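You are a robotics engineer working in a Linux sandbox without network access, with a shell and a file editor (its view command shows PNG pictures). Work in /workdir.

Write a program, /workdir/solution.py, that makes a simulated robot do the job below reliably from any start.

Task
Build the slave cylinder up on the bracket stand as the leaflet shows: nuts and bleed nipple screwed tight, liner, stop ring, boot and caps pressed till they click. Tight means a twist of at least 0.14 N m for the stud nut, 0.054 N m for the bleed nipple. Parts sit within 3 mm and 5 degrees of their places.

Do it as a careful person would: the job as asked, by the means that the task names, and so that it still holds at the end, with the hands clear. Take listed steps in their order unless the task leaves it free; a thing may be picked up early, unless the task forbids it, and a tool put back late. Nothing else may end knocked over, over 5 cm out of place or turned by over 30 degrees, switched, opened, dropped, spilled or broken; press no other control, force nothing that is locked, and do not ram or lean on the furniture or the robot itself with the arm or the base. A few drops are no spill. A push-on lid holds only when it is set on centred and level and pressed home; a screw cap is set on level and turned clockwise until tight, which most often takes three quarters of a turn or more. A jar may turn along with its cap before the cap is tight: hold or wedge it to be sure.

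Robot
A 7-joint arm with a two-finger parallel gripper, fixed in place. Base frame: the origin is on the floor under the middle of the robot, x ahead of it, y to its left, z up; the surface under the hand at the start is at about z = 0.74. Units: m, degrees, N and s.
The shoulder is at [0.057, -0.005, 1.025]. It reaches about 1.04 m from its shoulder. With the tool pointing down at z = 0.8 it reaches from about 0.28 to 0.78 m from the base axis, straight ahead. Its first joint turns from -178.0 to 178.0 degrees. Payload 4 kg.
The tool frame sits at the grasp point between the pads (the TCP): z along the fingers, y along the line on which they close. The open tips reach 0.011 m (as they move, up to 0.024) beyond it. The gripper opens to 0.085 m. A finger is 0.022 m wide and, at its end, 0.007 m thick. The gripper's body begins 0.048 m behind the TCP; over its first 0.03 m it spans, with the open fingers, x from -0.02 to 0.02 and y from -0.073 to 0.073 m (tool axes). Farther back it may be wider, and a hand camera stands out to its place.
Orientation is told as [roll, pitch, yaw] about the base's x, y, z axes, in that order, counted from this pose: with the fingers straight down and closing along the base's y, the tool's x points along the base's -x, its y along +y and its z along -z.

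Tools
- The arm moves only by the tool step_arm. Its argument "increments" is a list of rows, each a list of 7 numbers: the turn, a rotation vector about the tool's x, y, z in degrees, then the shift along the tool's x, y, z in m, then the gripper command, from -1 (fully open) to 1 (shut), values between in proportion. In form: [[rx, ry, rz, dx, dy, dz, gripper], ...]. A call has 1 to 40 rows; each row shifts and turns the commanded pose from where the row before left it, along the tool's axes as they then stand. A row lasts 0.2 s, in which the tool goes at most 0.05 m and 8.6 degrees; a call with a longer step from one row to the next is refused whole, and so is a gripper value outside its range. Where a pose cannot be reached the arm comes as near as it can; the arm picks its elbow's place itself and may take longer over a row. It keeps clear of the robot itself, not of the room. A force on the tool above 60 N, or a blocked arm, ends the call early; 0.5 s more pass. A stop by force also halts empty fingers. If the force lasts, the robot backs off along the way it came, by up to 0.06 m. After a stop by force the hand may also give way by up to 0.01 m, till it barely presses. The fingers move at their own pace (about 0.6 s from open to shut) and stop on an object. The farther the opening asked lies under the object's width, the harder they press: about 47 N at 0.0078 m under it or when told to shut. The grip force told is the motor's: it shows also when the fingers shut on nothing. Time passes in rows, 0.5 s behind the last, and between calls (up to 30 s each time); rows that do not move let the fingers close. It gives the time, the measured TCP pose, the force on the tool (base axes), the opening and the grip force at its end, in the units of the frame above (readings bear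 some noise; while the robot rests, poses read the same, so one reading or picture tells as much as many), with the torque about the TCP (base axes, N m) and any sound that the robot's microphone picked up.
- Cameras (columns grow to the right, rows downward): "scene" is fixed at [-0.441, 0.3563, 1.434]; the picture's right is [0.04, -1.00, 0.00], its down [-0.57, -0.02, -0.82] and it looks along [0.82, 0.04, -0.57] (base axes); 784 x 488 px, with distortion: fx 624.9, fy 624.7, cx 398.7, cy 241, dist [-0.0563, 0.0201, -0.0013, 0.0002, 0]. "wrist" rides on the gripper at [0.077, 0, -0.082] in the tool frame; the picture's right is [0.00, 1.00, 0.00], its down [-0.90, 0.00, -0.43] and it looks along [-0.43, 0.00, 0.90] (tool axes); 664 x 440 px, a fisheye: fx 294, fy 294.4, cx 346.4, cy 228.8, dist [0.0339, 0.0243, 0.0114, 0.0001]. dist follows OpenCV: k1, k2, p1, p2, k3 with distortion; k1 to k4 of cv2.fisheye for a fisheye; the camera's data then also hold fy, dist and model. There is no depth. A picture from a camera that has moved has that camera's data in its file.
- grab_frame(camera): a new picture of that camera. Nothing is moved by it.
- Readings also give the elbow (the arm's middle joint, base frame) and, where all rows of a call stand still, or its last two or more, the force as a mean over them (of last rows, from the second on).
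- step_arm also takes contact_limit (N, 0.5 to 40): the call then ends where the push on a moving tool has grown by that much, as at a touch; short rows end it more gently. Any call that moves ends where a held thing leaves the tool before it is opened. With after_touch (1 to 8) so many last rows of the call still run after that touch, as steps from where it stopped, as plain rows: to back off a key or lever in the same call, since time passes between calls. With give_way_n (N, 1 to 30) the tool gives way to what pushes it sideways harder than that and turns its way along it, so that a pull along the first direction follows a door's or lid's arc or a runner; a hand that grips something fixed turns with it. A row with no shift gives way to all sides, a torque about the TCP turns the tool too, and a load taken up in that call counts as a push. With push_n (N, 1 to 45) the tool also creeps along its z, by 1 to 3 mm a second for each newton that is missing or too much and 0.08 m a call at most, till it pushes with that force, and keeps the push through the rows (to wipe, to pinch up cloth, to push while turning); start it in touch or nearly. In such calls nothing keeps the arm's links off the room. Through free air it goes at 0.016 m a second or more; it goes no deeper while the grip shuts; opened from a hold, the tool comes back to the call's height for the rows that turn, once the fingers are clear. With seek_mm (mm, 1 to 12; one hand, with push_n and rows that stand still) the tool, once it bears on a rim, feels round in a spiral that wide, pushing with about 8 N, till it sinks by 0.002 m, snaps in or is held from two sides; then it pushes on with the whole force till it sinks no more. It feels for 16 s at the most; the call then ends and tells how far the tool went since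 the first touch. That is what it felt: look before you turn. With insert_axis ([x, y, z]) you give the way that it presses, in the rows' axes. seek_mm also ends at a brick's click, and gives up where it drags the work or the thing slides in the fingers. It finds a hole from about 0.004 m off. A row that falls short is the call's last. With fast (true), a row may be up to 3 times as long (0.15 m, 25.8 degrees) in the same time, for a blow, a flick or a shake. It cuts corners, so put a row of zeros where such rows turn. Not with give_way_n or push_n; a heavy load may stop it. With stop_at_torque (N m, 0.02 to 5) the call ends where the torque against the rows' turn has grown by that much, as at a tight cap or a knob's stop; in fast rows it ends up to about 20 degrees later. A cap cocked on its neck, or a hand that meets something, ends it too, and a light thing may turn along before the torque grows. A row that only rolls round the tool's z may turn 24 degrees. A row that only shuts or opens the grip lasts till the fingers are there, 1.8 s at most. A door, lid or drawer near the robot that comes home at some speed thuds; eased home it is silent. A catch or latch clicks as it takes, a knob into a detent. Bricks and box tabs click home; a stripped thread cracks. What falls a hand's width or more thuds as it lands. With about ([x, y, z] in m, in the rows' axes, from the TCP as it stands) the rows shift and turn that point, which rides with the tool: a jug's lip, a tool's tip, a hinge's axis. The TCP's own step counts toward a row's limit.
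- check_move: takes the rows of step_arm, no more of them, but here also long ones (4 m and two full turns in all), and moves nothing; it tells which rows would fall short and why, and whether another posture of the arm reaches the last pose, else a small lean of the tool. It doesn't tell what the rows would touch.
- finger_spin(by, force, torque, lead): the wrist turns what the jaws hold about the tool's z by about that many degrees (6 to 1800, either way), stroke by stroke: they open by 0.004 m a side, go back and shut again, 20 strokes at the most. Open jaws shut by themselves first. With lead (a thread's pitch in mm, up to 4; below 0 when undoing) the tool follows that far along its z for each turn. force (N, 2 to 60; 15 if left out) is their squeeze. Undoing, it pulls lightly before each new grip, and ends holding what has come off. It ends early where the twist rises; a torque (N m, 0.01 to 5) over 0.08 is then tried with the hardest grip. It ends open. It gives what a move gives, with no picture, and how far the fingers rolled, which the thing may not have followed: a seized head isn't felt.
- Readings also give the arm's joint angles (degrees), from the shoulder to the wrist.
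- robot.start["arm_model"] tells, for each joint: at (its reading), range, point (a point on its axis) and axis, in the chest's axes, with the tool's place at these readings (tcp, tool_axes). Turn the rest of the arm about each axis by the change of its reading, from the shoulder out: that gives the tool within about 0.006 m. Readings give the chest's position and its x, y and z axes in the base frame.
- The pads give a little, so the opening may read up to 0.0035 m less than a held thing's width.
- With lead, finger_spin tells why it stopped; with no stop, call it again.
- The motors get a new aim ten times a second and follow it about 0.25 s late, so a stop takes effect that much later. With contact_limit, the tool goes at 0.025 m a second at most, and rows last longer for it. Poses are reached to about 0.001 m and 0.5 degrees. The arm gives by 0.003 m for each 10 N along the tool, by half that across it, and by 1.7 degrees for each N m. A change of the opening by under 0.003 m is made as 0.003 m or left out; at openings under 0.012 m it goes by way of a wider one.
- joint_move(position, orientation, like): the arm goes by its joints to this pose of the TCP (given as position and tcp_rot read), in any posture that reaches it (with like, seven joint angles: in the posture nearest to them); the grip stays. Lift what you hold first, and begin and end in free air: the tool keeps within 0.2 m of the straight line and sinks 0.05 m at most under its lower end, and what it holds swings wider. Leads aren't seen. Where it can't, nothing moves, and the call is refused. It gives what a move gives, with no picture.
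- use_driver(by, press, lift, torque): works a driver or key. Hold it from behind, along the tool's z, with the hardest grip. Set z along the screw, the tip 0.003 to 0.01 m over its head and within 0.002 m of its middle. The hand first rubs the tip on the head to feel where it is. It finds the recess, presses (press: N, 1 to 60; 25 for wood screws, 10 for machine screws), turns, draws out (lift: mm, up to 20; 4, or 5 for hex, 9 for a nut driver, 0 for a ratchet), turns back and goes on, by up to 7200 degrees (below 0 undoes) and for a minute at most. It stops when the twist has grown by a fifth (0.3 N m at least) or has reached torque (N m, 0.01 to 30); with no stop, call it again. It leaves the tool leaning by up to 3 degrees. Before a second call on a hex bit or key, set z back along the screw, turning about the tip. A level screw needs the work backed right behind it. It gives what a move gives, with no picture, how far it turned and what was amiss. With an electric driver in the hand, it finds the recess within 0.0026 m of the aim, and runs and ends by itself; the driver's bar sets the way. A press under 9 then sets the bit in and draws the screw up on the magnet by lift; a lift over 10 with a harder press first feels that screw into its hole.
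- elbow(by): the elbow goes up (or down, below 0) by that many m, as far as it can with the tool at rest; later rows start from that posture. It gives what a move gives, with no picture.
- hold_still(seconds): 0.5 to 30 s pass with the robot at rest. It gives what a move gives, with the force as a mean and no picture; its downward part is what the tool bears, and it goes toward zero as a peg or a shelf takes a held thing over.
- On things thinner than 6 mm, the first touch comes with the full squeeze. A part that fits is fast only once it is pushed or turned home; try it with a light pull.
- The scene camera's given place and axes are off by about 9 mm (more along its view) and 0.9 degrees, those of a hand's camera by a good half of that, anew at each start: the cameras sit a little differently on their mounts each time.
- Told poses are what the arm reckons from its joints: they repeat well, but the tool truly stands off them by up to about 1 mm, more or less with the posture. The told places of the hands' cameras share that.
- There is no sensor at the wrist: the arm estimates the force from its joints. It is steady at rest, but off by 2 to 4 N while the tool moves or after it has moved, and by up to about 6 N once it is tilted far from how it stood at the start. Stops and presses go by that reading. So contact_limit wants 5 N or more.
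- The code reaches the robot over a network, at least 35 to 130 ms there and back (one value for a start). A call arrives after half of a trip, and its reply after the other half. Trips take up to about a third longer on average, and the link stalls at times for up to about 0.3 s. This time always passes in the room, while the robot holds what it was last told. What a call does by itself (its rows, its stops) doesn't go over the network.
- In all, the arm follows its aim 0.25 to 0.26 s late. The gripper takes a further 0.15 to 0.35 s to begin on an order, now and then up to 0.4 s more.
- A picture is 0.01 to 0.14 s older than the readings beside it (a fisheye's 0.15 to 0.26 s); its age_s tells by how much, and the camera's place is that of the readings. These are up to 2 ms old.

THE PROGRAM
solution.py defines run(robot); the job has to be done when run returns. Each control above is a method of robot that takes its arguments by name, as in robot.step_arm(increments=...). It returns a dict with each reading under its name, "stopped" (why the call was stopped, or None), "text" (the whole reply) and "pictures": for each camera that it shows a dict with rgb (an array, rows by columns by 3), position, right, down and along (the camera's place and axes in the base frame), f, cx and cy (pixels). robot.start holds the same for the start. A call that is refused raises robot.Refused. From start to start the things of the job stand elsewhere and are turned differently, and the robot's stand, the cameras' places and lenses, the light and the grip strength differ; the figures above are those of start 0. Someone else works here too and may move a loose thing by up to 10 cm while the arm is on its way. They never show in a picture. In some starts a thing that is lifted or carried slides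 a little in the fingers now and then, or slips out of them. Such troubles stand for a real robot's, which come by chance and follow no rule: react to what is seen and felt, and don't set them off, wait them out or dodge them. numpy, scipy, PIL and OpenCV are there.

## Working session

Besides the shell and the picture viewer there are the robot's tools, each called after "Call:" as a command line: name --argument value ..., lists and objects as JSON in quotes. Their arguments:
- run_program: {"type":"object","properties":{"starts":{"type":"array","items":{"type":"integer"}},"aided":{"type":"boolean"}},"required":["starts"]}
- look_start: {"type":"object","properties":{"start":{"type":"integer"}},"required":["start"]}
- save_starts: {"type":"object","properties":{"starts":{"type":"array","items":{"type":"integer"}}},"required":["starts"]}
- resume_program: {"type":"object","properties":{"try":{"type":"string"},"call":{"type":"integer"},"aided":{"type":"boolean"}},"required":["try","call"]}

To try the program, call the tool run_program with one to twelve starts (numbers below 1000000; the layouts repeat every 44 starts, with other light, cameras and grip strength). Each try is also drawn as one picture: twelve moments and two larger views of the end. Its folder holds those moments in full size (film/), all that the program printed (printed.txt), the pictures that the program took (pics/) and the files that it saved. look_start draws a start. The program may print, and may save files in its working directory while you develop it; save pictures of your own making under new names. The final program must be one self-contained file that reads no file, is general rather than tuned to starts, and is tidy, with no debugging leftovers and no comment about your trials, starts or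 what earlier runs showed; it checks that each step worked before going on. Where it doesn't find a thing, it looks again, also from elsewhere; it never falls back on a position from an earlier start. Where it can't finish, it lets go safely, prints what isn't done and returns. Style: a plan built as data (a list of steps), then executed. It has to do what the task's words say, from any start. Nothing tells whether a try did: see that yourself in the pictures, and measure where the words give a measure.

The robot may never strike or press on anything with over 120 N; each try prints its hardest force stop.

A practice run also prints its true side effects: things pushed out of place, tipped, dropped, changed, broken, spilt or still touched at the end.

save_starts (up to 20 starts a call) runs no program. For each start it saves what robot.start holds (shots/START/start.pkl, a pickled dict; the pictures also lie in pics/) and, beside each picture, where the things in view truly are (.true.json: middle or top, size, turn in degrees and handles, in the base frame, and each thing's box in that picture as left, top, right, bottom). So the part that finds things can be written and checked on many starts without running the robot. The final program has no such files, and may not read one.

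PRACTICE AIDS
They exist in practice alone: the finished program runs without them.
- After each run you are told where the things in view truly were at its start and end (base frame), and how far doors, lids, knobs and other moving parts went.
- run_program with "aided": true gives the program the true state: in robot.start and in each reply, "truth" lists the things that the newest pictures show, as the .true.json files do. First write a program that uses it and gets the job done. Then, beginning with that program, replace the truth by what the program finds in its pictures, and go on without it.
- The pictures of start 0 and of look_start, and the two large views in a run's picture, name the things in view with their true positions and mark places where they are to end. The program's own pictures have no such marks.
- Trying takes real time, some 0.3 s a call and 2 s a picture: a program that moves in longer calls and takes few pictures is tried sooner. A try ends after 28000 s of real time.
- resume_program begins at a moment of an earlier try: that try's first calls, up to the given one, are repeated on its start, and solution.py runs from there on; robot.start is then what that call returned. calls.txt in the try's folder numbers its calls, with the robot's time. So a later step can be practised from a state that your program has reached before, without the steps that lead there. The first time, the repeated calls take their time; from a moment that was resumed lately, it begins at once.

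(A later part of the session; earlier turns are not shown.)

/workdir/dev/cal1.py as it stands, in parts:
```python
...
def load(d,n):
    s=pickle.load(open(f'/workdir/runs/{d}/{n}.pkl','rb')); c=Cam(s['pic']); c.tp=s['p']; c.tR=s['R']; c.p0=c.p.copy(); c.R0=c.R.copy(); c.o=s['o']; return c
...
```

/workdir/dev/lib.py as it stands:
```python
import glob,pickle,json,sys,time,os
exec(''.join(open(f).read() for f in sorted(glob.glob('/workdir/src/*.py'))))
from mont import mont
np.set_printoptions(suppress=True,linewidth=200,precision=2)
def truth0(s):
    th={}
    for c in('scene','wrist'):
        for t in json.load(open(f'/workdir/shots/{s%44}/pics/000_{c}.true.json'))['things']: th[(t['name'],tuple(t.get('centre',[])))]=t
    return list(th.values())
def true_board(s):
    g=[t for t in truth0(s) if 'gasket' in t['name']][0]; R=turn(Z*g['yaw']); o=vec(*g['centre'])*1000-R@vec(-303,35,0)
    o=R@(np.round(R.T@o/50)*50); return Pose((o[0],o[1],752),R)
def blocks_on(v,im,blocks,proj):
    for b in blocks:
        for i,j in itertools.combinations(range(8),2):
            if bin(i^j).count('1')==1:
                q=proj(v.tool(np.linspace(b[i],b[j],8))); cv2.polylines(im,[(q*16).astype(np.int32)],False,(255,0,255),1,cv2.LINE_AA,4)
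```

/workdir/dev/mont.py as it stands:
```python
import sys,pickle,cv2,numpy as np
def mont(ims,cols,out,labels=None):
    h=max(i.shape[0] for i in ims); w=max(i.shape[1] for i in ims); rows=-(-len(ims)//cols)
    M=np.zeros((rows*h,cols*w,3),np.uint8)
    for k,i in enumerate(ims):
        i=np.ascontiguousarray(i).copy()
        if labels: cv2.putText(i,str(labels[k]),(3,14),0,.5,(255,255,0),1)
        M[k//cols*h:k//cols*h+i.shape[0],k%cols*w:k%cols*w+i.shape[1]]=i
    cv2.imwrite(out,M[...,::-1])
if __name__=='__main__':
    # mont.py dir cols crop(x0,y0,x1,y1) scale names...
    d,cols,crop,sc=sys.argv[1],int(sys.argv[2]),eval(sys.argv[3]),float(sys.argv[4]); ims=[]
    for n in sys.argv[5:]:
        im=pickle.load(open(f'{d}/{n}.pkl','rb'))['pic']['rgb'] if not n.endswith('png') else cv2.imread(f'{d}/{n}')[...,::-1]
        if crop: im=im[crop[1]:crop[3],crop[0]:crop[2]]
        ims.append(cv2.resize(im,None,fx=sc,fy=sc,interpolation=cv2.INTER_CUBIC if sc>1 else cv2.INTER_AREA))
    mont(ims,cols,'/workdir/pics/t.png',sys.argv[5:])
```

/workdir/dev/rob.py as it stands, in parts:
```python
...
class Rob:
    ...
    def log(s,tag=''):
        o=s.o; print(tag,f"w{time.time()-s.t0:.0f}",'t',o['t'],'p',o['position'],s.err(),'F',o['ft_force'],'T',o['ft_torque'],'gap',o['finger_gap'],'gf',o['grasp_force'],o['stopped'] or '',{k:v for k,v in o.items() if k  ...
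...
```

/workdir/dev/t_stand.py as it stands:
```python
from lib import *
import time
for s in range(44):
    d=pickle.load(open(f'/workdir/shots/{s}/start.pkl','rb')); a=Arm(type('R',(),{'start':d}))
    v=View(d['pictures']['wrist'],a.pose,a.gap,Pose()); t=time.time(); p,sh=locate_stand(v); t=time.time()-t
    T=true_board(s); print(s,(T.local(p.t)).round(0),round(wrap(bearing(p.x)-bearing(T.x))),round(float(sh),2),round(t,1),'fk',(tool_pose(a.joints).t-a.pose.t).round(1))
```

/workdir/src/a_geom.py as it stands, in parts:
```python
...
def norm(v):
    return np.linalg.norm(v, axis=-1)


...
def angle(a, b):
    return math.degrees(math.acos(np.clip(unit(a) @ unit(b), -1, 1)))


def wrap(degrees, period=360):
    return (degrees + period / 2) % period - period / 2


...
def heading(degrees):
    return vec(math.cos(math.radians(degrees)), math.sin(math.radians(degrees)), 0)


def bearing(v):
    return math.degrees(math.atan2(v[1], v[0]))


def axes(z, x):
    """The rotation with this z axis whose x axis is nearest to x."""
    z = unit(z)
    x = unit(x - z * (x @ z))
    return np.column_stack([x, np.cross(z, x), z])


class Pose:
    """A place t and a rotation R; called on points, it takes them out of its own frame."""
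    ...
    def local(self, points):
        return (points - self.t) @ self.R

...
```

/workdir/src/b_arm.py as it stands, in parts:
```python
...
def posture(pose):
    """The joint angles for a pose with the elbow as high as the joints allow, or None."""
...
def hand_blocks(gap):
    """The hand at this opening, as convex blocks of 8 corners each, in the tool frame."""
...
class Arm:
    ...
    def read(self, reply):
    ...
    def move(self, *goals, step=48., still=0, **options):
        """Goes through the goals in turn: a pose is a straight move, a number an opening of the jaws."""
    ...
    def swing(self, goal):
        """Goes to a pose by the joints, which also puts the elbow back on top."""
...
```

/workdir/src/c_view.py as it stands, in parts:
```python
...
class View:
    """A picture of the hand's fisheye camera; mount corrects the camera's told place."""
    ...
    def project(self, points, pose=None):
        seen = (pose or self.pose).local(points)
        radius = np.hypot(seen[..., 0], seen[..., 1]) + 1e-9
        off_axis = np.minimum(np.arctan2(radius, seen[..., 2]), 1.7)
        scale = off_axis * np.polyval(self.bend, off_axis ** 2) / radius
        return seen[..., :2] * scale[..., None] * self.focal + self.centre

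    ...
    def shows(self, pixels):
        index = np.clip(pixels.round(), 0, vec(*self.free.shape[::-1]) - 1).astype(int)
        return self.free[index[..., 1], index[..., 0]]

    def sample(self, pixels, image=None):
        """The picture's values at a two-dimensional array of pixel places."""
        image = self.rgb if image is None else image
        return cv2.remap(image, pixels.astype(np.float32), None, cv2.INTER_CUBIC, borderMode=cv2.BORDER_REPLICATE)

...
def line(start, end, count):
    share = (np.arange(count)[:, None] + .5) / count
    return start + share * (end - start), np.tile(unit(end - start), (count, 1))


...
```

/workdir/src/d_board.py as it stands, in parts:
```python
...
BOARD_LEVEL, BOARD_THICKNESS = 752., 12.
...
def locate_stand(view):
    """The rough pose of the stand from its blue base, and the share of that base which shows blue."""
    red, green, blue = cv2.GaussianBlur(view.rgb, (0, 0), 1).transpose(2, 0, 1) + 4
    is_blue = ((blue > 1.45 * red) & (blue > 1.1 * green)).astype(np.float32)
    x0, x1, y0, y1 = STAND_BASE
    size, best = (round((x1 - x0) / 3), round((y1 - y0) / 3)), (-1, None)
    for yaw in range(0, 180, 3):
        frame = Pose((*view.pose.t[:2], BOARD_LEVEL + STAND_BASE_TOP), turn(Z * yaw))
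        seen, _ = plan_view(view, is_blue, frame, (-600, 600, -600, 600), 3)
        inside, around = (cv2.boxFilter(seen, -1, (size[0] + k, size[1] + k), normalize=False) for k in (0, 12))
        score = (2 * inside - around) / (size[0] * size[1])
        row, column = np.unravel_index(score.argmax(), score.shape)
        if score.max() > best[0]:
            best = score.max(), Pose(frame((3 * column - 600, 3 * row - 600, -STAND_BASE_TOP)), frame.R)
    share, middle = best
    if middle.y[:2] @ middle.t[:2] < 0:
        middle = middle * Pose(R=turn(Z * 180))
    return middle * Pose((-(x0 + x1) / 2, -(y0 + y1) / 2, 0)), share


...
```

View /workdir/pics/t.png

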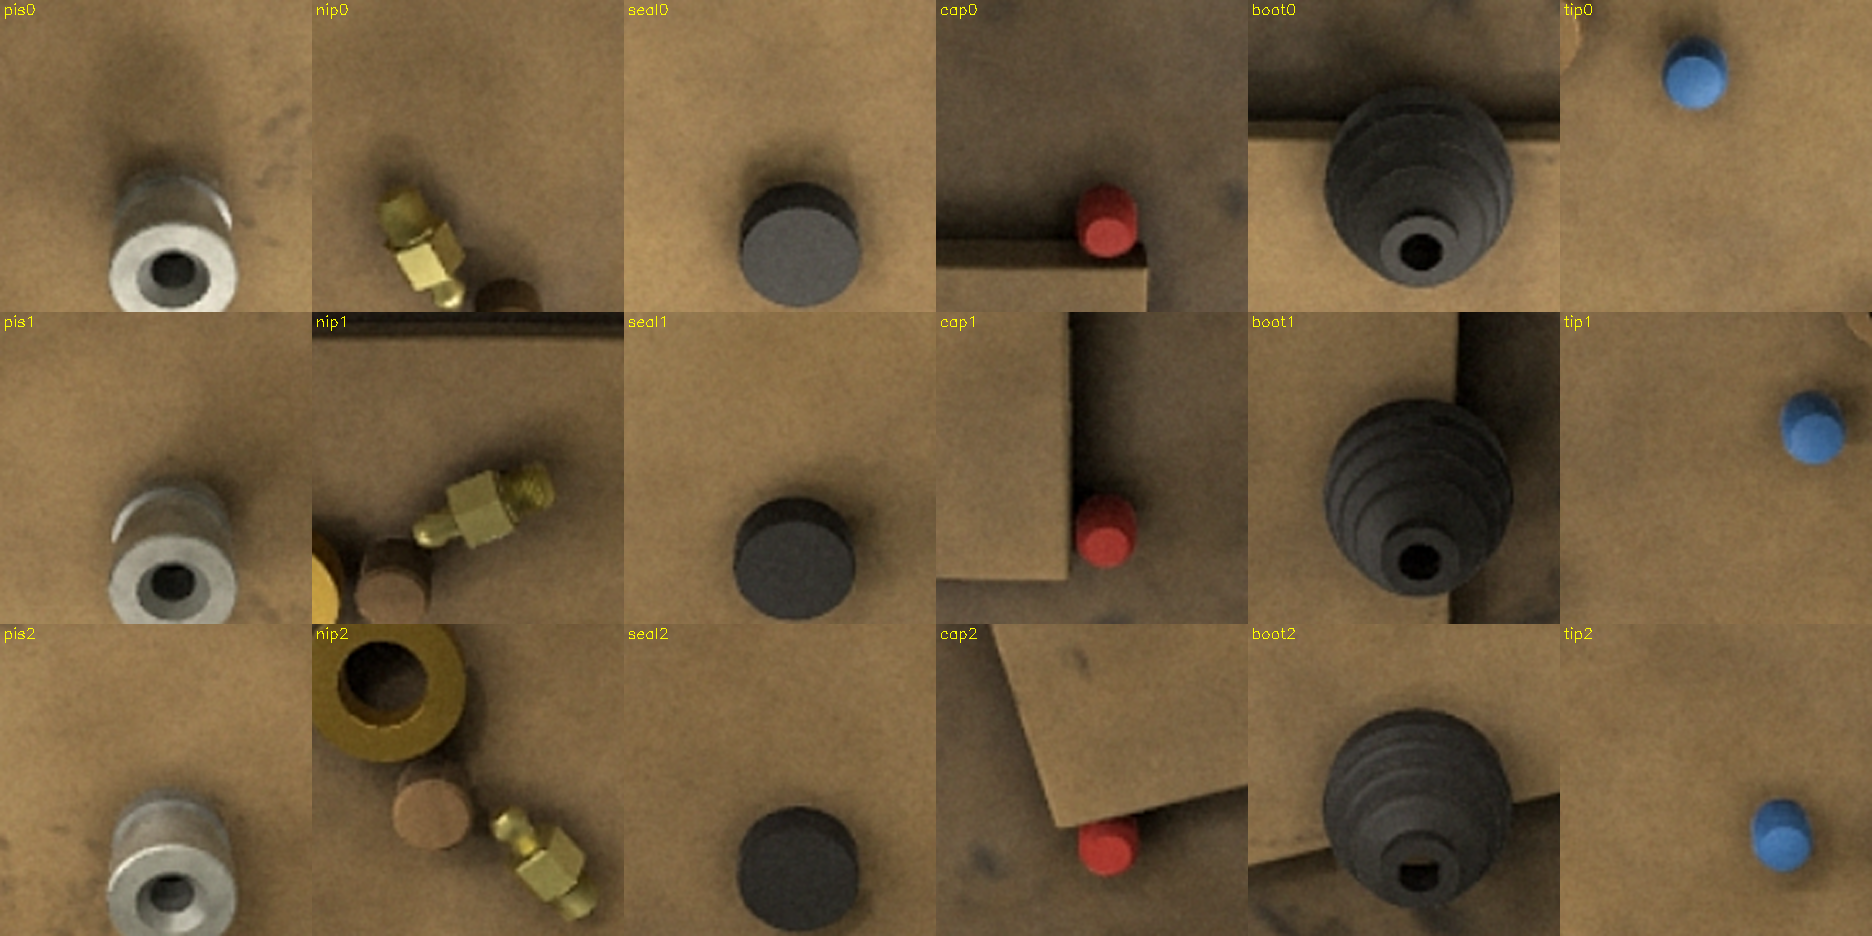

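View /workdir/pics/t2.png

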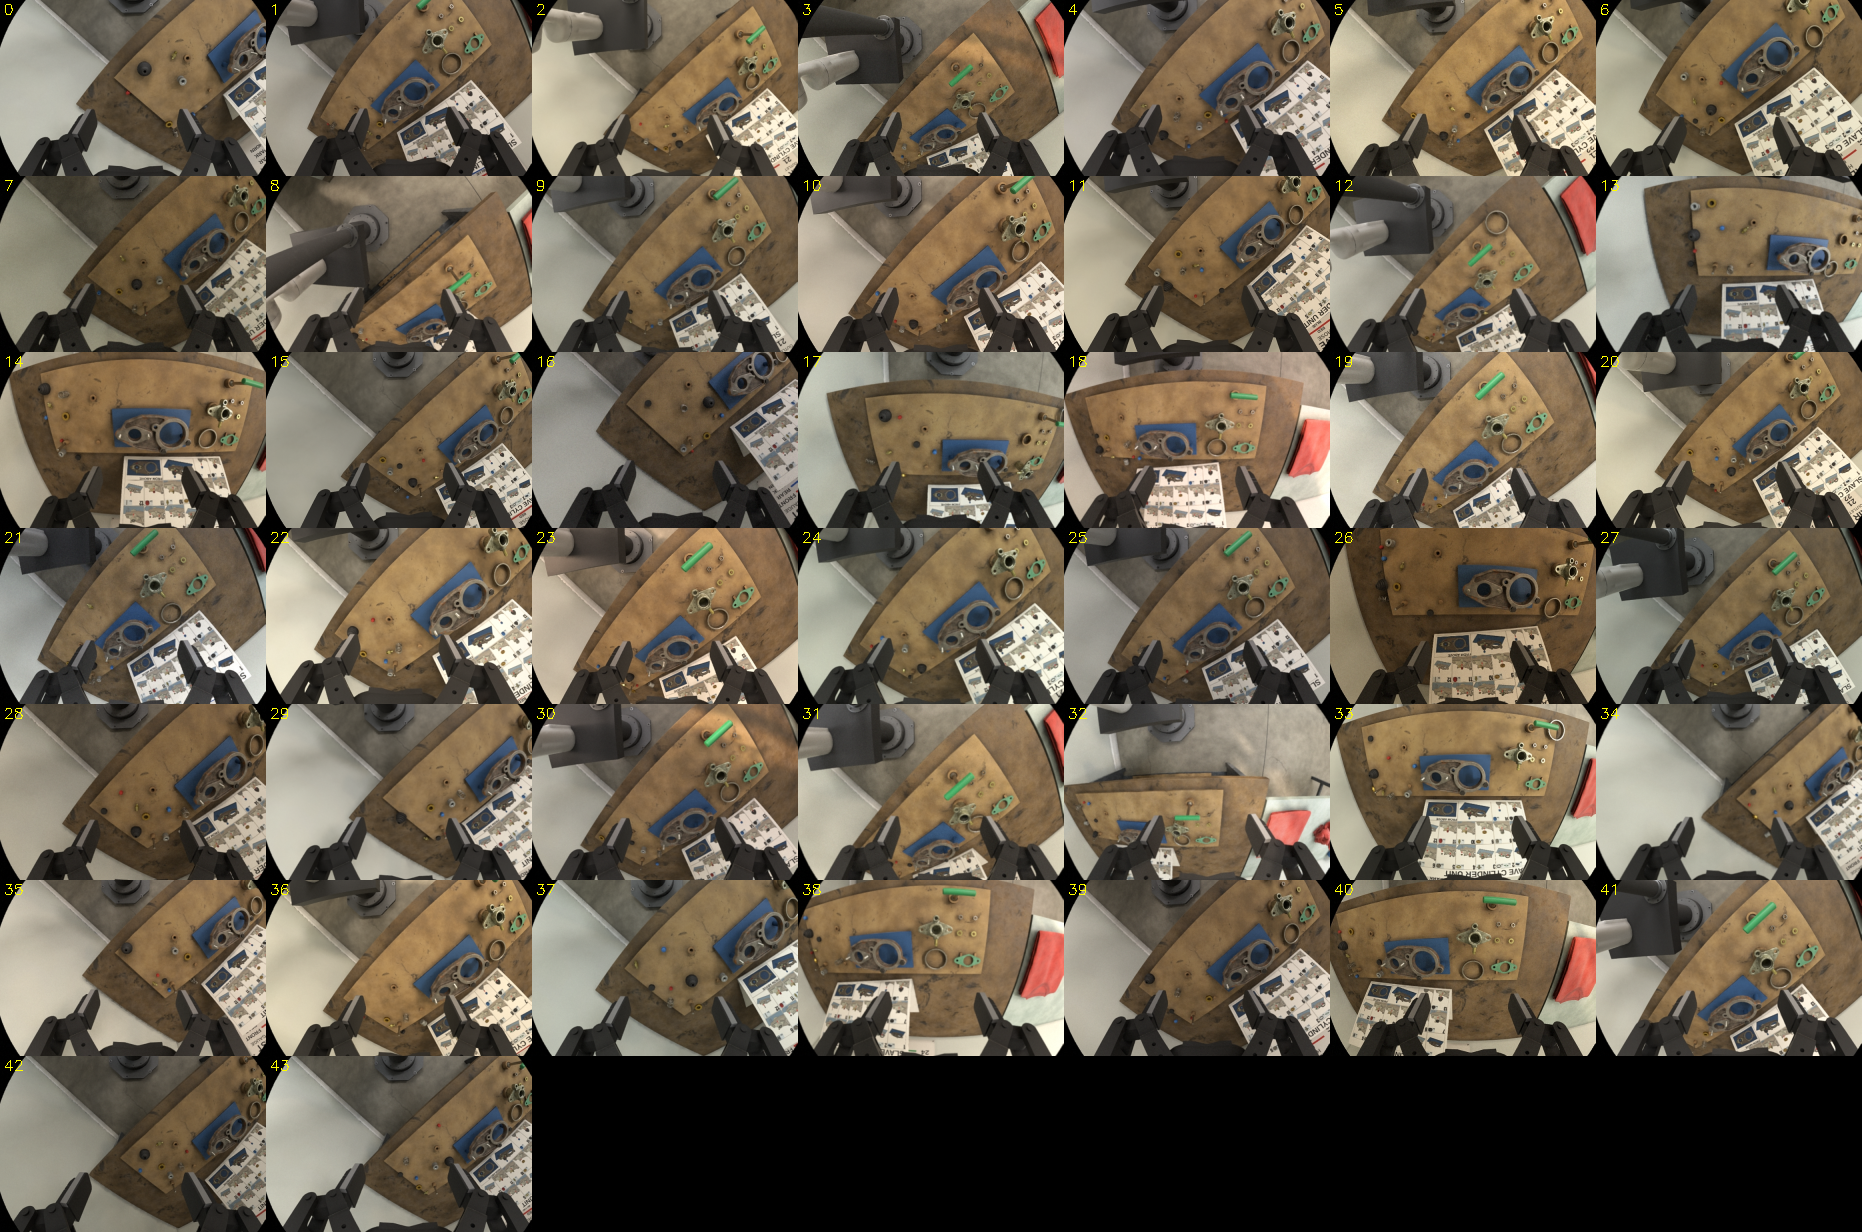

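```bash
cd /workdir/dev; df -h /workdir | tail -1; cat > t_col.py <<'E'
from lib import *
rows=[]
for s in range(44):
    d=pickle.load(open(f'/workdir/shots/{s}/start.pkl','rb')); a=Arm(type('R',(),{'start':d}))
    v=View(d['pictures']['wrist'],a.pose,a.gap,Pose()); T=true_board(s)
    def med(P):
        px=v.project(T(P)); ok=v.shows(px); 
        return np.median(v.sample(px[ok][None])[0],0) if ok.sum()>3 else np.full(3,np.nan)
    base=med(np.vstack([line(vec(-90,-62,11),vec(150,-62,11),60)[0],line(vec(150,-62,11),vec(150,55,11),20)[0]]))
    board=med(line(vec(-100,-130,0),vec(150,-130,0),60)[0])
    fing=np.median(np.vstack([v.rgb[380:435,90:170].reshape(-1,3),v.rgb[380:435,530:610].reshape(-1,3)]),0)
    g=lambda c: np.log(c[2]/c[0]); h=lambda c: np.log(c[1]*c[1]/c[0]/c[2])/2
    rows.append([g(base),g(board),g(fing),g(base)-g(fing),g(board)-g(fing),g(base)-g(board),h(base),h(board),h(fing)])
    if s in(13,26,7,16,5): print(s,base,board,fing)
    if s==3:
        im=d['pictures']['wrist']['rgb'].copy(); blocks_on(v,im,hand_blocks(a.gap)[:-2],v.project); cv2.imwrite('/workdir/pics/t.png',cv2.resize(im,None,fx=2,fy=2)[...,::-1])
rows=np.array(rows); print(np.nanmin(rows,0),np.nanmedian(rows,0),np.nanmax(rows,0),sep='\n')
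E
python3 t_col.py
```

```text
/dev/vda        252G  1.9G   80G   3% /
5 [ 63.34  87.73 110.18] [174.03 137.06  84.98] [43. 38. 32.]
7 [37.27 55.76 72.72] [117.89  93.3   59.33] [24. 23. 19.]
13 [ 73.15  94.89 129.82] [159.95 138.12 100.04] [29. 29. 28.]
16 [53.04 69.37 95.58] [121.51  98.56  70.67] [22. 22. 21.]
26 [46.26 57.85 69.42] [120.59  88.38  52.21] [26. 22. 16.]
[ 0.41 -0.84 -0.49  0.61 -0.51  1.04 -0.03  0.06 -0.03]
[ 0.65 -0.62 -0.15  0.82 -0.46  1.28  0.03  0.09  0.02]
[ 0.76 -0.47  0.    0.9  -0.35  1.36  0.07  0.12  0.08]
```

View /workdir/pics/t.png

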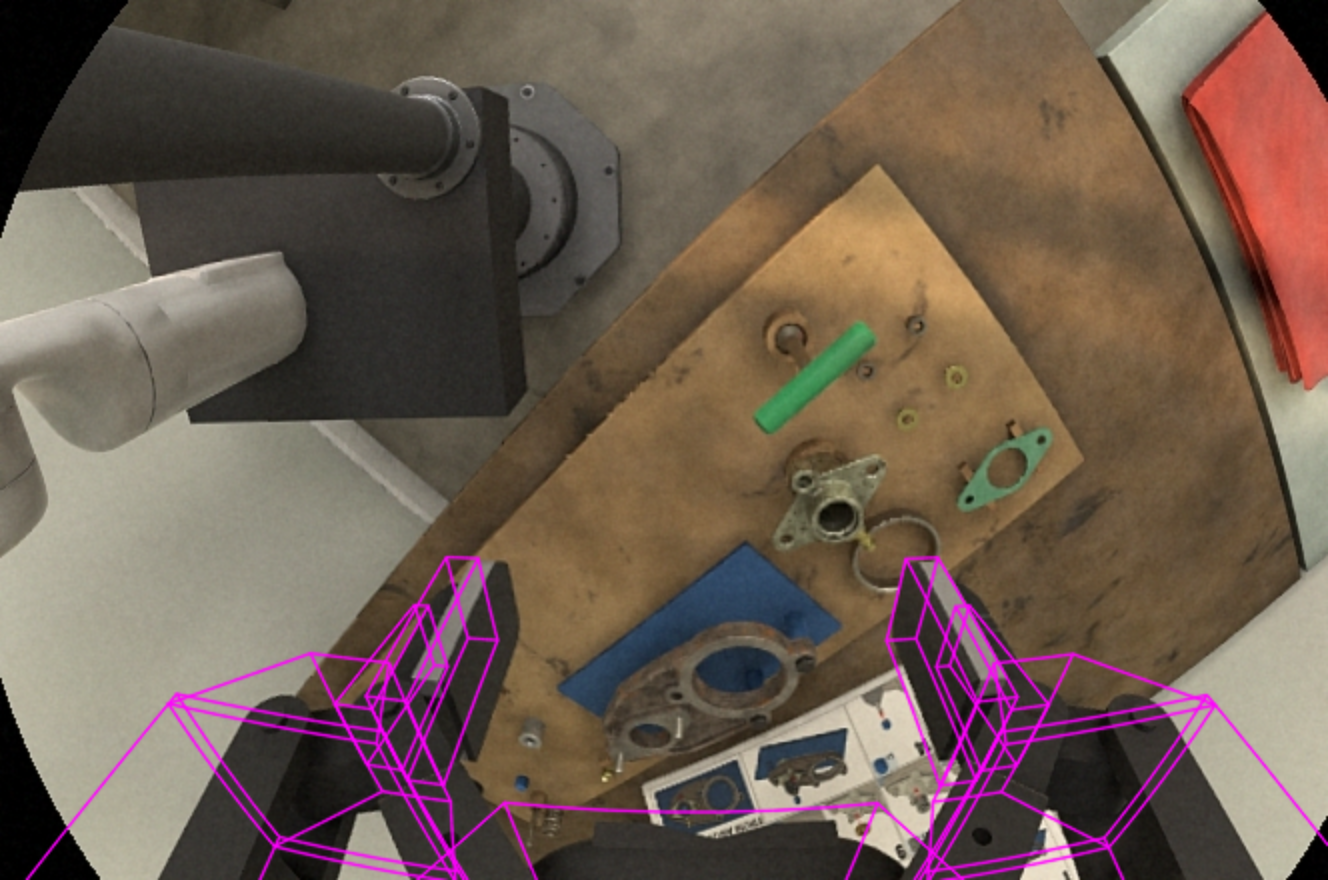

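```bash
cd /workdir; python3 - <<'E'
s=open('src/d_board.py').read()
s=s.replace("((blue > 1.45 * red) & (blue > 1.1 * green))","((blue > 1.28 * red) & (blue > 1.08 * green))")
s=s.replace("""        score = (2 * inside - around) / (size[0] * size[1])
""","""        score = inside / (size[0] * size[1]) - (around - inside) / (12 * (size[0] + size[1] + 12))
""")
open('src/d_board.py','w').write(s)
E
cd dev; python3 t_stand.py | awk '{print}' | cut -c1-60 | paste - - ; cat > mk.sh <<'E'
#!/bin/bash
# mk.sh extra.py : src/a..  + extra -> solution.py
cd /workdir; cat "$@" > solution.py; python3 -c "import ast;ast.parse(open('solution.py').read())"
E
chmod +x mk.sh
cat > ds.py <<'E'
import pickle
def upright(frame,u,v,z,b):
    return Pose(frame((u,v,z)),axes(-Z,frame.R@heading(b)))
def run(robot):
    arm=Arm(robot); data=[]
    def shot(name):
        r=robot.grab_frame(camera='wrist'); p=dict(r['pictures']['wrist']); v=View(p,arm.pose,arm.gap,Pose())
        p['rgb']=cv2.imencode('.png',p['rgb'])[1]
        data.append(dict(name=name,pic=p,t=arm.pose.t,R=arm.pose.R,gap=arm.gap,truth=r.get('truth'),q=arm.joints,time=r['t'])); return v
    def go(p,name,lift=130):
        if posture(p) is None: print('skip',name); return
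        h=BOARD_LEVEL+lift
        if arm.aim.t[2]<h-1: arm.move(arm.aim+Z*(h-arm.aim.t[2]))
        arm.swing(p+Z*max(0,h-p.t[2])); arm.move(p,still=2 if p.t[2]<h else 0); 
        print(name,arm.reply['t'],arm.stopped,arm.joints.round())
        return shot(name)
    view=View(robot.start['pictures']['wrist'],arm.pose,arm.gap,Pose())
    stand,share=locate_stand(view)
    for k in range(3):
        b=min((0,180),key=lambda b:angle(stand.R@heading(b),arm.pose.x))
        view=go(upright(stand,30,-60,280,b),'top'); old=stand; stand,share=locate_stand(view); print('stand',stand.t,share)
        if norm(old.t-stand.t)<40: break
    for k,s in enumerate([(-210,-60,220,180),(-210,-60,220,90),(60,-40,170,90),(300,-20,220,90),(400,-60,220,0),(300,-130,220,-50)]):
        go(upright(stand,*s),f's{k}')
    th={}
    for d in data:
        for t in d['truth']: th[(t['name'],tuple(t['centre']))]=t
    L=[(t['name'],stand.local(vec(*t['centre'])*1000)) for t in th.values()]
    done=set()
    for n,p in sorted(L,key=lambda a:-a[1][0]):
        if n in done or n=='clutch rod' and False: continue
        done.add(n)
        z=55 if n!='rubber boot' else 70
        if norm(p[:2]-(355,45))<90: z=100
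        if -200<p[0]<240 and p[1]>-160: z=115
        if p[0]<-100: z=150
        bs=[0,180,-50] if p[1]>20 else [0,90,180]
        if p[0]<-100: bs=[90]
        elif n in('rubber boot','clutch rod','brass stop ring','return spring'): bs=bs[:2]
        if abs(wrap(bearing(stand.R.T@arm.pose.x)-bs[0]))>abs(wrap(bearing(stand.R.T@arm.pose.x)-bs[-1])): bs=bs[::-1]
        for j,b in enumerate(bs): go(upright(stand,p[0],p[1],z,b),f'{n} {j}',lift=(170 if p[0]<240 else 125) if j==0 else z)
    arm.move(arm.aim+Z*100)
    pickle.dump(data,open('data.pkl','wb'))
E
./mk.sh src/a* src/b* src/c* src/d* dev/ds.py 2>&1 | head; cd ..; dev/mk.sh src/a* src/b* src/c* src/d* dev/ds.py; wc solution.py
```

```text
0 [-2. -9.  0.] 0 0.45 1.2 fk [10.8  0.2 -5.8]	1 [-4. -6.  0.] 0 0.43 1.3 fk [ 1.3 -0.7 -0.3]
2 [-0. -2.  0.] 0 0.5 1.2 fk [ 1.7 -0.4  0.3]	3 [-12.  -5.   0.] 0 0.51 1.2 fk [1.4 0.4 0.3]
4 [ -5. -16.   0.] 0 0.45 1.2 fk [ 2.5  0.5 -0.6]	5 [-1. -1.  0.] 0 0.44 1.1 fk [ 2.2  0.1 -0.4]
6 [ 3. -5.  0.] 0 0.41 1.2 fk [ 2.5 -0.5 -0.9]	7 [-2. -8.  0.] 0 0.48 1.2 fk [12.2  1.1 -4.8]
8 [ 3. -9.  0.] 0 0.51 1.1 fk [ 0.1  5.4 -1. ]	9 [ 0. -2.  0.] 0 0.49 1.1 fk [ 1.5 -1.2 -0.6]
10 [-2. -6.  0.] 0 0.49 1.1 fk [ 2.2 -0.6  0.1]	11 [-4. -5.  0.] 0 0.45 1.1 fk [ 2.7 -0.1 -0.2]
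12 [-0. -6.  0.] 0 0.51 1.1 fk [ 1.  -0.1  0.2]	13 [-0. -4.  0.] 0 0.47 1.2 fk [-4.9  1.5  2.4]
14 [-5.  3.  0.] 0 0.41 0.9 fk [ -0.8 -14.6   8.6]	15 [ -1. -10.   0.] 0 0.49 1.0 fk [15.1 -1.2 -4.7]
16 [ 1. -4.  0.] 3 0.42 1.0 fk [ 8.1  1.  -3.9]	17 [-3. -7.  0.] 0 0.48 1.1 fk [-6.8  0.3  2. ]
18 [ 7. -1.  0.] 0 0.44 1.1 fk [ 6.9  2.  -1. ]	19 [-5.  0.  0.] 0 0.5 1.2 fk [ 1.2 -0.2 -0.2]
20 [-9. -8.  0.] 0 0.46 1.1 fk [ 1.5 -1.2  0.3]	21 [-6. -9.  0.] 0 0.46 1.2 fk [ 1.8 -0.4  0.1]
22 [  5. -11.   0.] 0 0.44 1.2 fk [ 2.8  0.  -0.8]	23 [-2. -4.  0.] 0 0.46 1.2 fk [ 1.6 -1.2  0.2]
24 [-5. -6.  0.] 0 0.47 1.2 fk [ 1.1 -0.4  0.1]	25 [-3. -4.  0.] 0 0.49 1.1 fk [ 1.3 -0.2  0.2]
26 [-5.  4.  0.] 0 0.27 1.0 fk [-7.3  1.   2.9]	27 [-1. -8.  0.] 0 0.51 1.0 fk [ 1.5 -0.5  0.4]
28 [0. 1. 0.] 0 0.51 1.1 fk [11.7  1.4 -4.8]	29 [-3.  6.  0.] 0 0.51 1.1 fk [10.5  1.  -3.1]
30 [-9. -4.  0.] 0 0.5 1.0 fk [ 1.  -0.   0.5]	31 [-3. -0.  0.] 0 0.53 1.0 fk [ 0.8 -0.  -0.1]
32 [113.  -2.   0.] 48 0.3 0.7 fk [ 1.1 -1.6 -0.1]	33 [-3. -3.  0.] 0 0.42 0.7 fk [-6.7 -1.4  1.6]
34 [ 8. -3.  0.] 0 0.55 0.8 fk [ -2.1 -14.3  -7.5]	35 [ 3. -7.  0.] 0 0.48 0.7 fk [13.3  1.1 -5.2]
36 [-1. -2.  0.] 0 0.48 0.8 fk [ 1.  -0.6  0.4]	37 [-2.  2.  0.] 0 0.5 0.8 fk [12.   0.4 -3.6]
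38 [ 3. -8.  0.] 0 0.42 1.0 fk [11.8  0.9 -4.4]	39 [-6. -1.  0.] 0 0.46 1.0 fk [ 3.1  0.7 -1. ]
40 [-1.  0.  0.] 0 0.43 1.1 fk [12.4  0.1 -4.6]	41 [-5. -2.  0.] 0 0.51 1.1 fk [ 1.5 -0.2  0. ]
42 [-1.  1.  0.] 0 0.51 1.1 fk [15.2  0.  -6.7]	43 [-9. -4.  0.] 0 0.54 1.2 fk [15.4 -0.3 -5.5]
cat: 'src/a*': No such file or directory
cat: 'src/b*': No such file or directory
cat: 'src/c*': No such file or directory
cat: 'src/d*': No such file or directory
  490  2595 21050 solution.py
```

Call:
run_program --starts '[0,17,36]' --aided true

```text
start 0: the program crashed; ended at 6 s after 3 calls; force stops 0; side effects: none; picture: runs/018_start0/film.png
truly, at the start (base frame, m): flange gasket middle [0.235, 0.663, 0.761], turned -45.0 degrees; cylinder barrel middle [0.241, 0.5, 0.793], turned -45.0 degrees; thick washer middle [0.156, 0.601, 0.761], turned -45.0 degrees; thick washer middle [0.191, 0.566, 0.761], turned -45.0 degrees; return spring middle [0.822, 0.2, 0.751], turned 111.0 degrees; cup seal middle [0.689, 0.304, 0.752], turned 180.0 degrees; cylinder piston middle [0.573, 0.179, 0.765], turned 171.0 degrees; clutch rod middle [0.707, 0.205, 0.789], turned -45.0 degrees; steel liner middle [0.315, 0.576, 0.76], turned -45.0 degrees; stud nut middle [0.117, 0.562, 0.763], turned -45.0 degrees; stud nut middle [0.152, 0.527, 0.763], turned -45.0 degrees; brass stop ring middle [0.761, 0.161, 0.756], turned -23.0 degrees; bleed nipple middle [0.496, 0.148, 0.758], turned 66.0 degrees; red dust cap middle [0.626, 0.003, 0.746], turned -139.0 degrees; rubber boot middle [0.54, 0.059, 0.77], turned 70.0 degrees; blue rod tip middle [0.717, 0.253, 0.76], turned -113.0 degrees
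truly, at the end (base frame, m): flange gasket middle [0.235, 0.663, 0.761], turned -45.0 degrees; cylinder barrel middle [0.241, 0.5, 0.793], turned -45.0 degrees; thick washer middle [0.156, 0.601, 0.761], turned -45.0 degrees; thick washer middle [0.191, 0.566, 0.761], turned -45.0 degrees; return spring middle [0.822, 0.2, 0.751], turned 111.0 degrees; cup seal middle [0.689, 0.304, 0.752], turned 180.0 degrees; cylinder piston middle [0.573, 0.179, 0.765], turned 171.0 degrees; clutch rod middle [0.707, 0.205, 0.789], turned -45.0 degrees; steel liner middle [0.315, 0.576, 0.76], turned -45.0 degrees; stud nut middle [0.117, 0.562, 0.763], turned -45.0 degrees; stud nut middle [0.152, 0.527, 0.763], turned -45.0 degrees; brass stop ring middle [0.761, 0.161, 0.756], turned -23.0 degrees; bleed nipple middle [0.496, 0.148, 0.758], turned 66.0 degrees; red dust cap middle [0.626, 0.003, 0.746], turned -139.0 degrees; rubber boot middle [0.54, 0.059, 0.77], turned 70.0 degrees; blue rod tip middle [0.717, 0.253, 0.76], turned -113.0 degrees
top 6.0 None [45. 26. -2. 76.  1. 78. 88.]
Traceback (most recent call last):
  File "solution.py", line 468, in run
    view=go(upright(stand,30,-60,280,b),'top'); old=stand; stand,share=locate_stand(view); print('stand',stand.t,share)
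  File "solution.py", line 463, in go
    return shot(name)
  File "solution.py", line 456, in shot
    data.append(dict(name=name,pic=p,t=arm.pose.t,R=arm.pose.R,gap=arm.gap,truth=r.get('truth'),q=arm.joints,time=r['t'])); return v
                                                                                                                  ~^^^^^
KeyError: 't'

start 17: the program crashed; ended at 6 s after 3 calls; force stops 0; side effects: none; picture: runs/018_start17/film.png
truly, at the start (base frame, m): flange gasket middle [0.635, 0.353, 0.761], turned -90.0 degrees; cylinder barrel middle [0.645, 0.24, 0.793], turned 179.0 degrees; thick washer middle [0.535, 0.365, 0.761], turned -90.0 degrees; thick washer middle [0.535, 0.315, 0.761], turned -90.0 degrees; return spring middle [0.634, -0.418, 0.752], turned -14.0 degrees; cup seal middle [0.549, -0.202, 0.757], turned -122.0 degrees; cylinder piston middle [0.722, -0.361, 0.752], turned -89.0 degrees; clutch rod middle [0.645, -0.305, 0.789], turned -90.0 degrees; steel liner middle [0.402, 0.428, 0.756], turned -121.0 degrees; stud nut middle [0.48, 0.365, 0.763], turned -90.0 degrees; stud nut middle [0.48, 0.315, 0.763], turned -90.0 degrees; brass stop ring middle [0.7, -0.275, 0.753], turned 68.0 degrees; bleed nipple middle [0.584, -0.315, 0.758], turned 18.0 degrees; red dust cap middle [0.449, -0.253, 0.758], turned -173.0 degrees; rubber boot middle [0.441, -0.305, 0.77], turned 68.0 degrees; blue rod tip middle [0.577, -0.138, 0.76], turned 56.0 degrees
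truly, at the end (base frame, m): flange gasket middle [0.635, 0.353, 0.761], turned -90.0 degrees; cylinder barrel middle [0.645, 0.24, 0.793], turned 179.0 degrees; thick washer middle [0.535, 0.365, 0.761], turned -90.0 degrees; thick washer middle [0.535, 0.315, 0.761], turned -90.0 degrees; return spring middle [0.634, -0.418, 0.752], turned -14.0 degrees; cup seal middle [0.549, -0.202, 0.757], turned -122.0 degrees; cylinder piston middle [0.722, -0.361, 0.752], turned -89.0 degrees; clutch rod middle [0.645, -0.305, 0.789], turned -90.0 degrees; steel liner middle [0.402, 0.428, 0.756], turned -121.0 degrees; stud nut middle [0.48, 0.365, 0.763], turned -90.0 degrees; stud nut middle [0.48, 0.315, 0.763], turned -90.0 degrees; brass stop ring middle [0.7, -0.275, 0.753], turned 68.0 degrees; bleed nipple middle [0.584, -0.315, 0.758], turned 18.0 degrees; red dust cap middle [0.449, -0.253, 0.758], turned -173.0 degrees; rubber boot middle [0.441, -0.305, 0.77], turned 68.0 degrees; blue rod tip middle [0.577, -0.138, 0.76], turned 56.0 degrees
top 5.7 None [  3.  24.   1.  79.  -0.  77. -93.]
Traceback (most recent call last):
  File "solution.py", line 468, in run
    view=go(upright(stand,30,-60,280,b),'top'); old=stand; stand,share=locate_stand(view); print('stand',stand.t,share)
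  File "solution.py", line 463, in go
    return shot(name)
  File "solution.py", line 456, in shot
    data.append(dict(name=name,pic=p,t=arm.pose.t,R=arm.pose.R,gap=arm.gap,truth=r.get('truth'),q=arm.joints,time=r['t'])); return v
                                                                                                                  ~^^^^^
KeyError: 't'

start 36: the program crashed; ended at 5 s after 3 calls; force stops 0; side effects: none; picture: runs/018_start36/film.png
truly, at the start (base frame, m): flange gasket middle [0.235, 0.734, 0.761], turned -45.0 degrees; cylinder barrel middle [0.241, 0.57, 0.793], turned -45.0 degrees; thick washer middle [0.156, 0.672, 0.761], turned -45.0 degrees; thick washer middle [0.191, 0.636, 0.761], turned -45.0 degrees; return spring middle [0.654, 0.306, 0.769], turned -59.0 degrees; cup seal middle [0.78, 0.291, 0.752], turned 135.0 degrees; cylinder piston middle [0.709, 0.39, 0.752], turned -44.0 degrees; clutch rod middle [0.707, 0.276, 0.789], turned -45.0 degrees; steel liner middle [0.349, 0.648, 0.76], turned -135.0 degrees; stud nut middle [0.117, 0.633, 0.763], turned -45.0 degrees; stud nut middle [0.152, 0.598, 0.763], turned -45.0 degrees; brass stop ring middle [0.682, 0.219, 0.756], turned 0.0 degrees; bleed nipple middle [0.723, 0.239, 0.758], turned -159.0 degrees; red dust cap middle [0.685, 0.102, 0.746], turned -143.0 degrees; rubber boot middle [0.608, 0.091, 0.77], turned 82.0 degrees; blue rod tip middle [0.56, 0.12, 0.76], turned 69.0 degrees
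truly, at the end (base frame, m): flange gasket middle [0.235, 0.734, 0.761], turned -45.0 degrees; cylinder barrel middle [0.241, 0.57, 0.793], turned -45.0 degrees; thick washer middle [0.156, 0.672, 0.761], turned -45.0 degrees; thick washer middle [0.191, 0.636, 0.761], turned -45.0 degrees; return spring middle [0.654, 0.306, 0.769], turned -59.0 degrees; cup seal middle [0.78, 0.291, 0.752], turned 135.0 degrees; cylinder piston middle [0.709, 0.39, 0.752], turned -44.0 degrees; clutch rod middle [0.707, 0.276, 0.789], turned -45.0 degrees; steel liner middle [0.349, 0.648, 0.76], turned -135.0 degrees; stud nut middle [0.117, 0.633, 0.763], turned -45.0 degrees; stud nut middle [0.152, 0.598, 0.763], turned -45.0 degrees; brass stop ring middle [0.682, 0.219, 0.756], turned 0.0 degrees; bleed nipple middle [0.723, 0.239, 0.758], turned -159.0 degrees; red dust cap middle [0.685, 0.102, 0.746], turned -143.0 degrees; rubber boot middle [0.608, 0.091, 0.77], turned 82.0 degrees; blue rod tip middle [0.56, 0.12, 0.76], turned 69.0 degrees
top 5.2 None [51. 34. -0. 61.  0. 84. 83.]
Traceback (most recent call last):
  File "solution.py", line 468, in run
    view=go(upright(stand,30,-60,280,b),'top'); old=stand; stand,share=locate_stand(view); print('stand',stand.t,share)
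  File "solution.py", line 463, in go
    return shot(name)
  File "solution.py", line 456, in shot
    data.append(dict(name=name,pic=p,t=arm.pose.t,R=arm.pose.R,gap=arm.gap,truth=r.get('truth'),q=arm.joints,time=r['t'])); return v
                                                                                                                  ~^^^^^
KeyError: 't'
```

```bash
cd /workdir; ls -la --time-style=full-iso runs/01[89]* runs/02* | head -60
```

```text
runs/018_start0:
total 1172
drwxr-xr-x  4 agent agent    4096 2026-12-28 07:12:31.534112635 +0000 .
drwxr-xr-x 19 agent agent    4096 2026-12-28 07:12:19.250112048 +0000 ..
-rw-r--r--  1 agent agent      55 1970-01-01 00:00:00.000000000 +0000 calls.txt
drwxr-xr-x  2 agent agent    4096 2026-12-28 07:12:31.526112635 +0000 film
-rw-r--r--  1 agent agent 1146908 1970-01-01 00:00:00.000000000 +0000 film.png
drwxr-xr-x  2 agent agent    4096 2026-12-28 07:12:26.045234367 +0000 pics
-rw-r--r--  1 agent agent     822 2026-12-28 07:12:26.074112374 +0000 printed.txt
-rw-r--r--  1 agent agent   21050 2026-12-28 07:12:19.236497811 +0000 solution.py

runs/018_start17:
total 1248
drwxr-xr-x  4 agent agent    4096 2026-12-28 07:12:31.618112639 +0000 .
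drwxr-xr-x 19 agent agent    4096 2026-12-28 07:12:19.250112048 +0000 ..
-rw-r--r--  1 agent agent      55 1970-01-01 00:00:00.000000000 +0000 calls.txt
drwxr-xr-x  2 agent agent    4096 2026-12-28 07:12:31.614112639 +0000 film
-rw-r--r--  1 agent agent 1225696 1970-01-01 00:00:00.000000000 +0000 film.png
drwxr-xr-x  2 agent agent    4096 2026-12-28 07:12:26.444509352 +0000 pics
-rw-r--r--  1 agent agent     829 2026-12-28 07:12:26.474112393 +0000 printed.txt
-rw-r--r--  1 agent agent   21050 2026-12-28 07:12:19.256691262 +0000 solution.py

runs/018_start36:
total 1156
drwxr-xr-x  4 agent agent    4096 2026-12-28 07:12:31.038112611 +0000 .
drwxr-xr-x 19 agent agent    4096 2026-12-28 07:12:19.250112048 +0000 ..
-rw-r--r--  1 agent agent      55 1970-01-01 00:00:00.000000000 +0000 calls.txt
drwxr-xr-x  2 agent agent    4096 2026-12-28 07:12:31.030112611 +0000 film
-rw-r--r--  1 agent agent 1133281 1970-01-01 00:00:00.000000000 +0000 film.png
drwxr-xr-x  2 agent agent    4096 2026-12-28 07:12:25.851422418 +0000 pics
-rw-r--r--  1 agent agent     822 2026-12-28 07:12:25.882112365 +0000 printed.txt
-rw-r--r--  1 agent agent   21050 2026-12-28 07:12:18.995572792 +0000 solution.pyls: cannot access 'runs/02*': No such file or directory
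```

```bash
cd /workdir; sed -i "s/,time=r\['t'\]//; s/        print(name,arm.reply\['t'\],arm.stopped,arm.joints.round())/        if arm.stopped: print(name,arm.stopped)/; s/; print('stand',stand.t,share)//" dev/ds.py; dev/mk.sh src/a* src/b* src/c* src/d* dev/ds.py; rm -rf runs/018*
```

```text
(no output)
```

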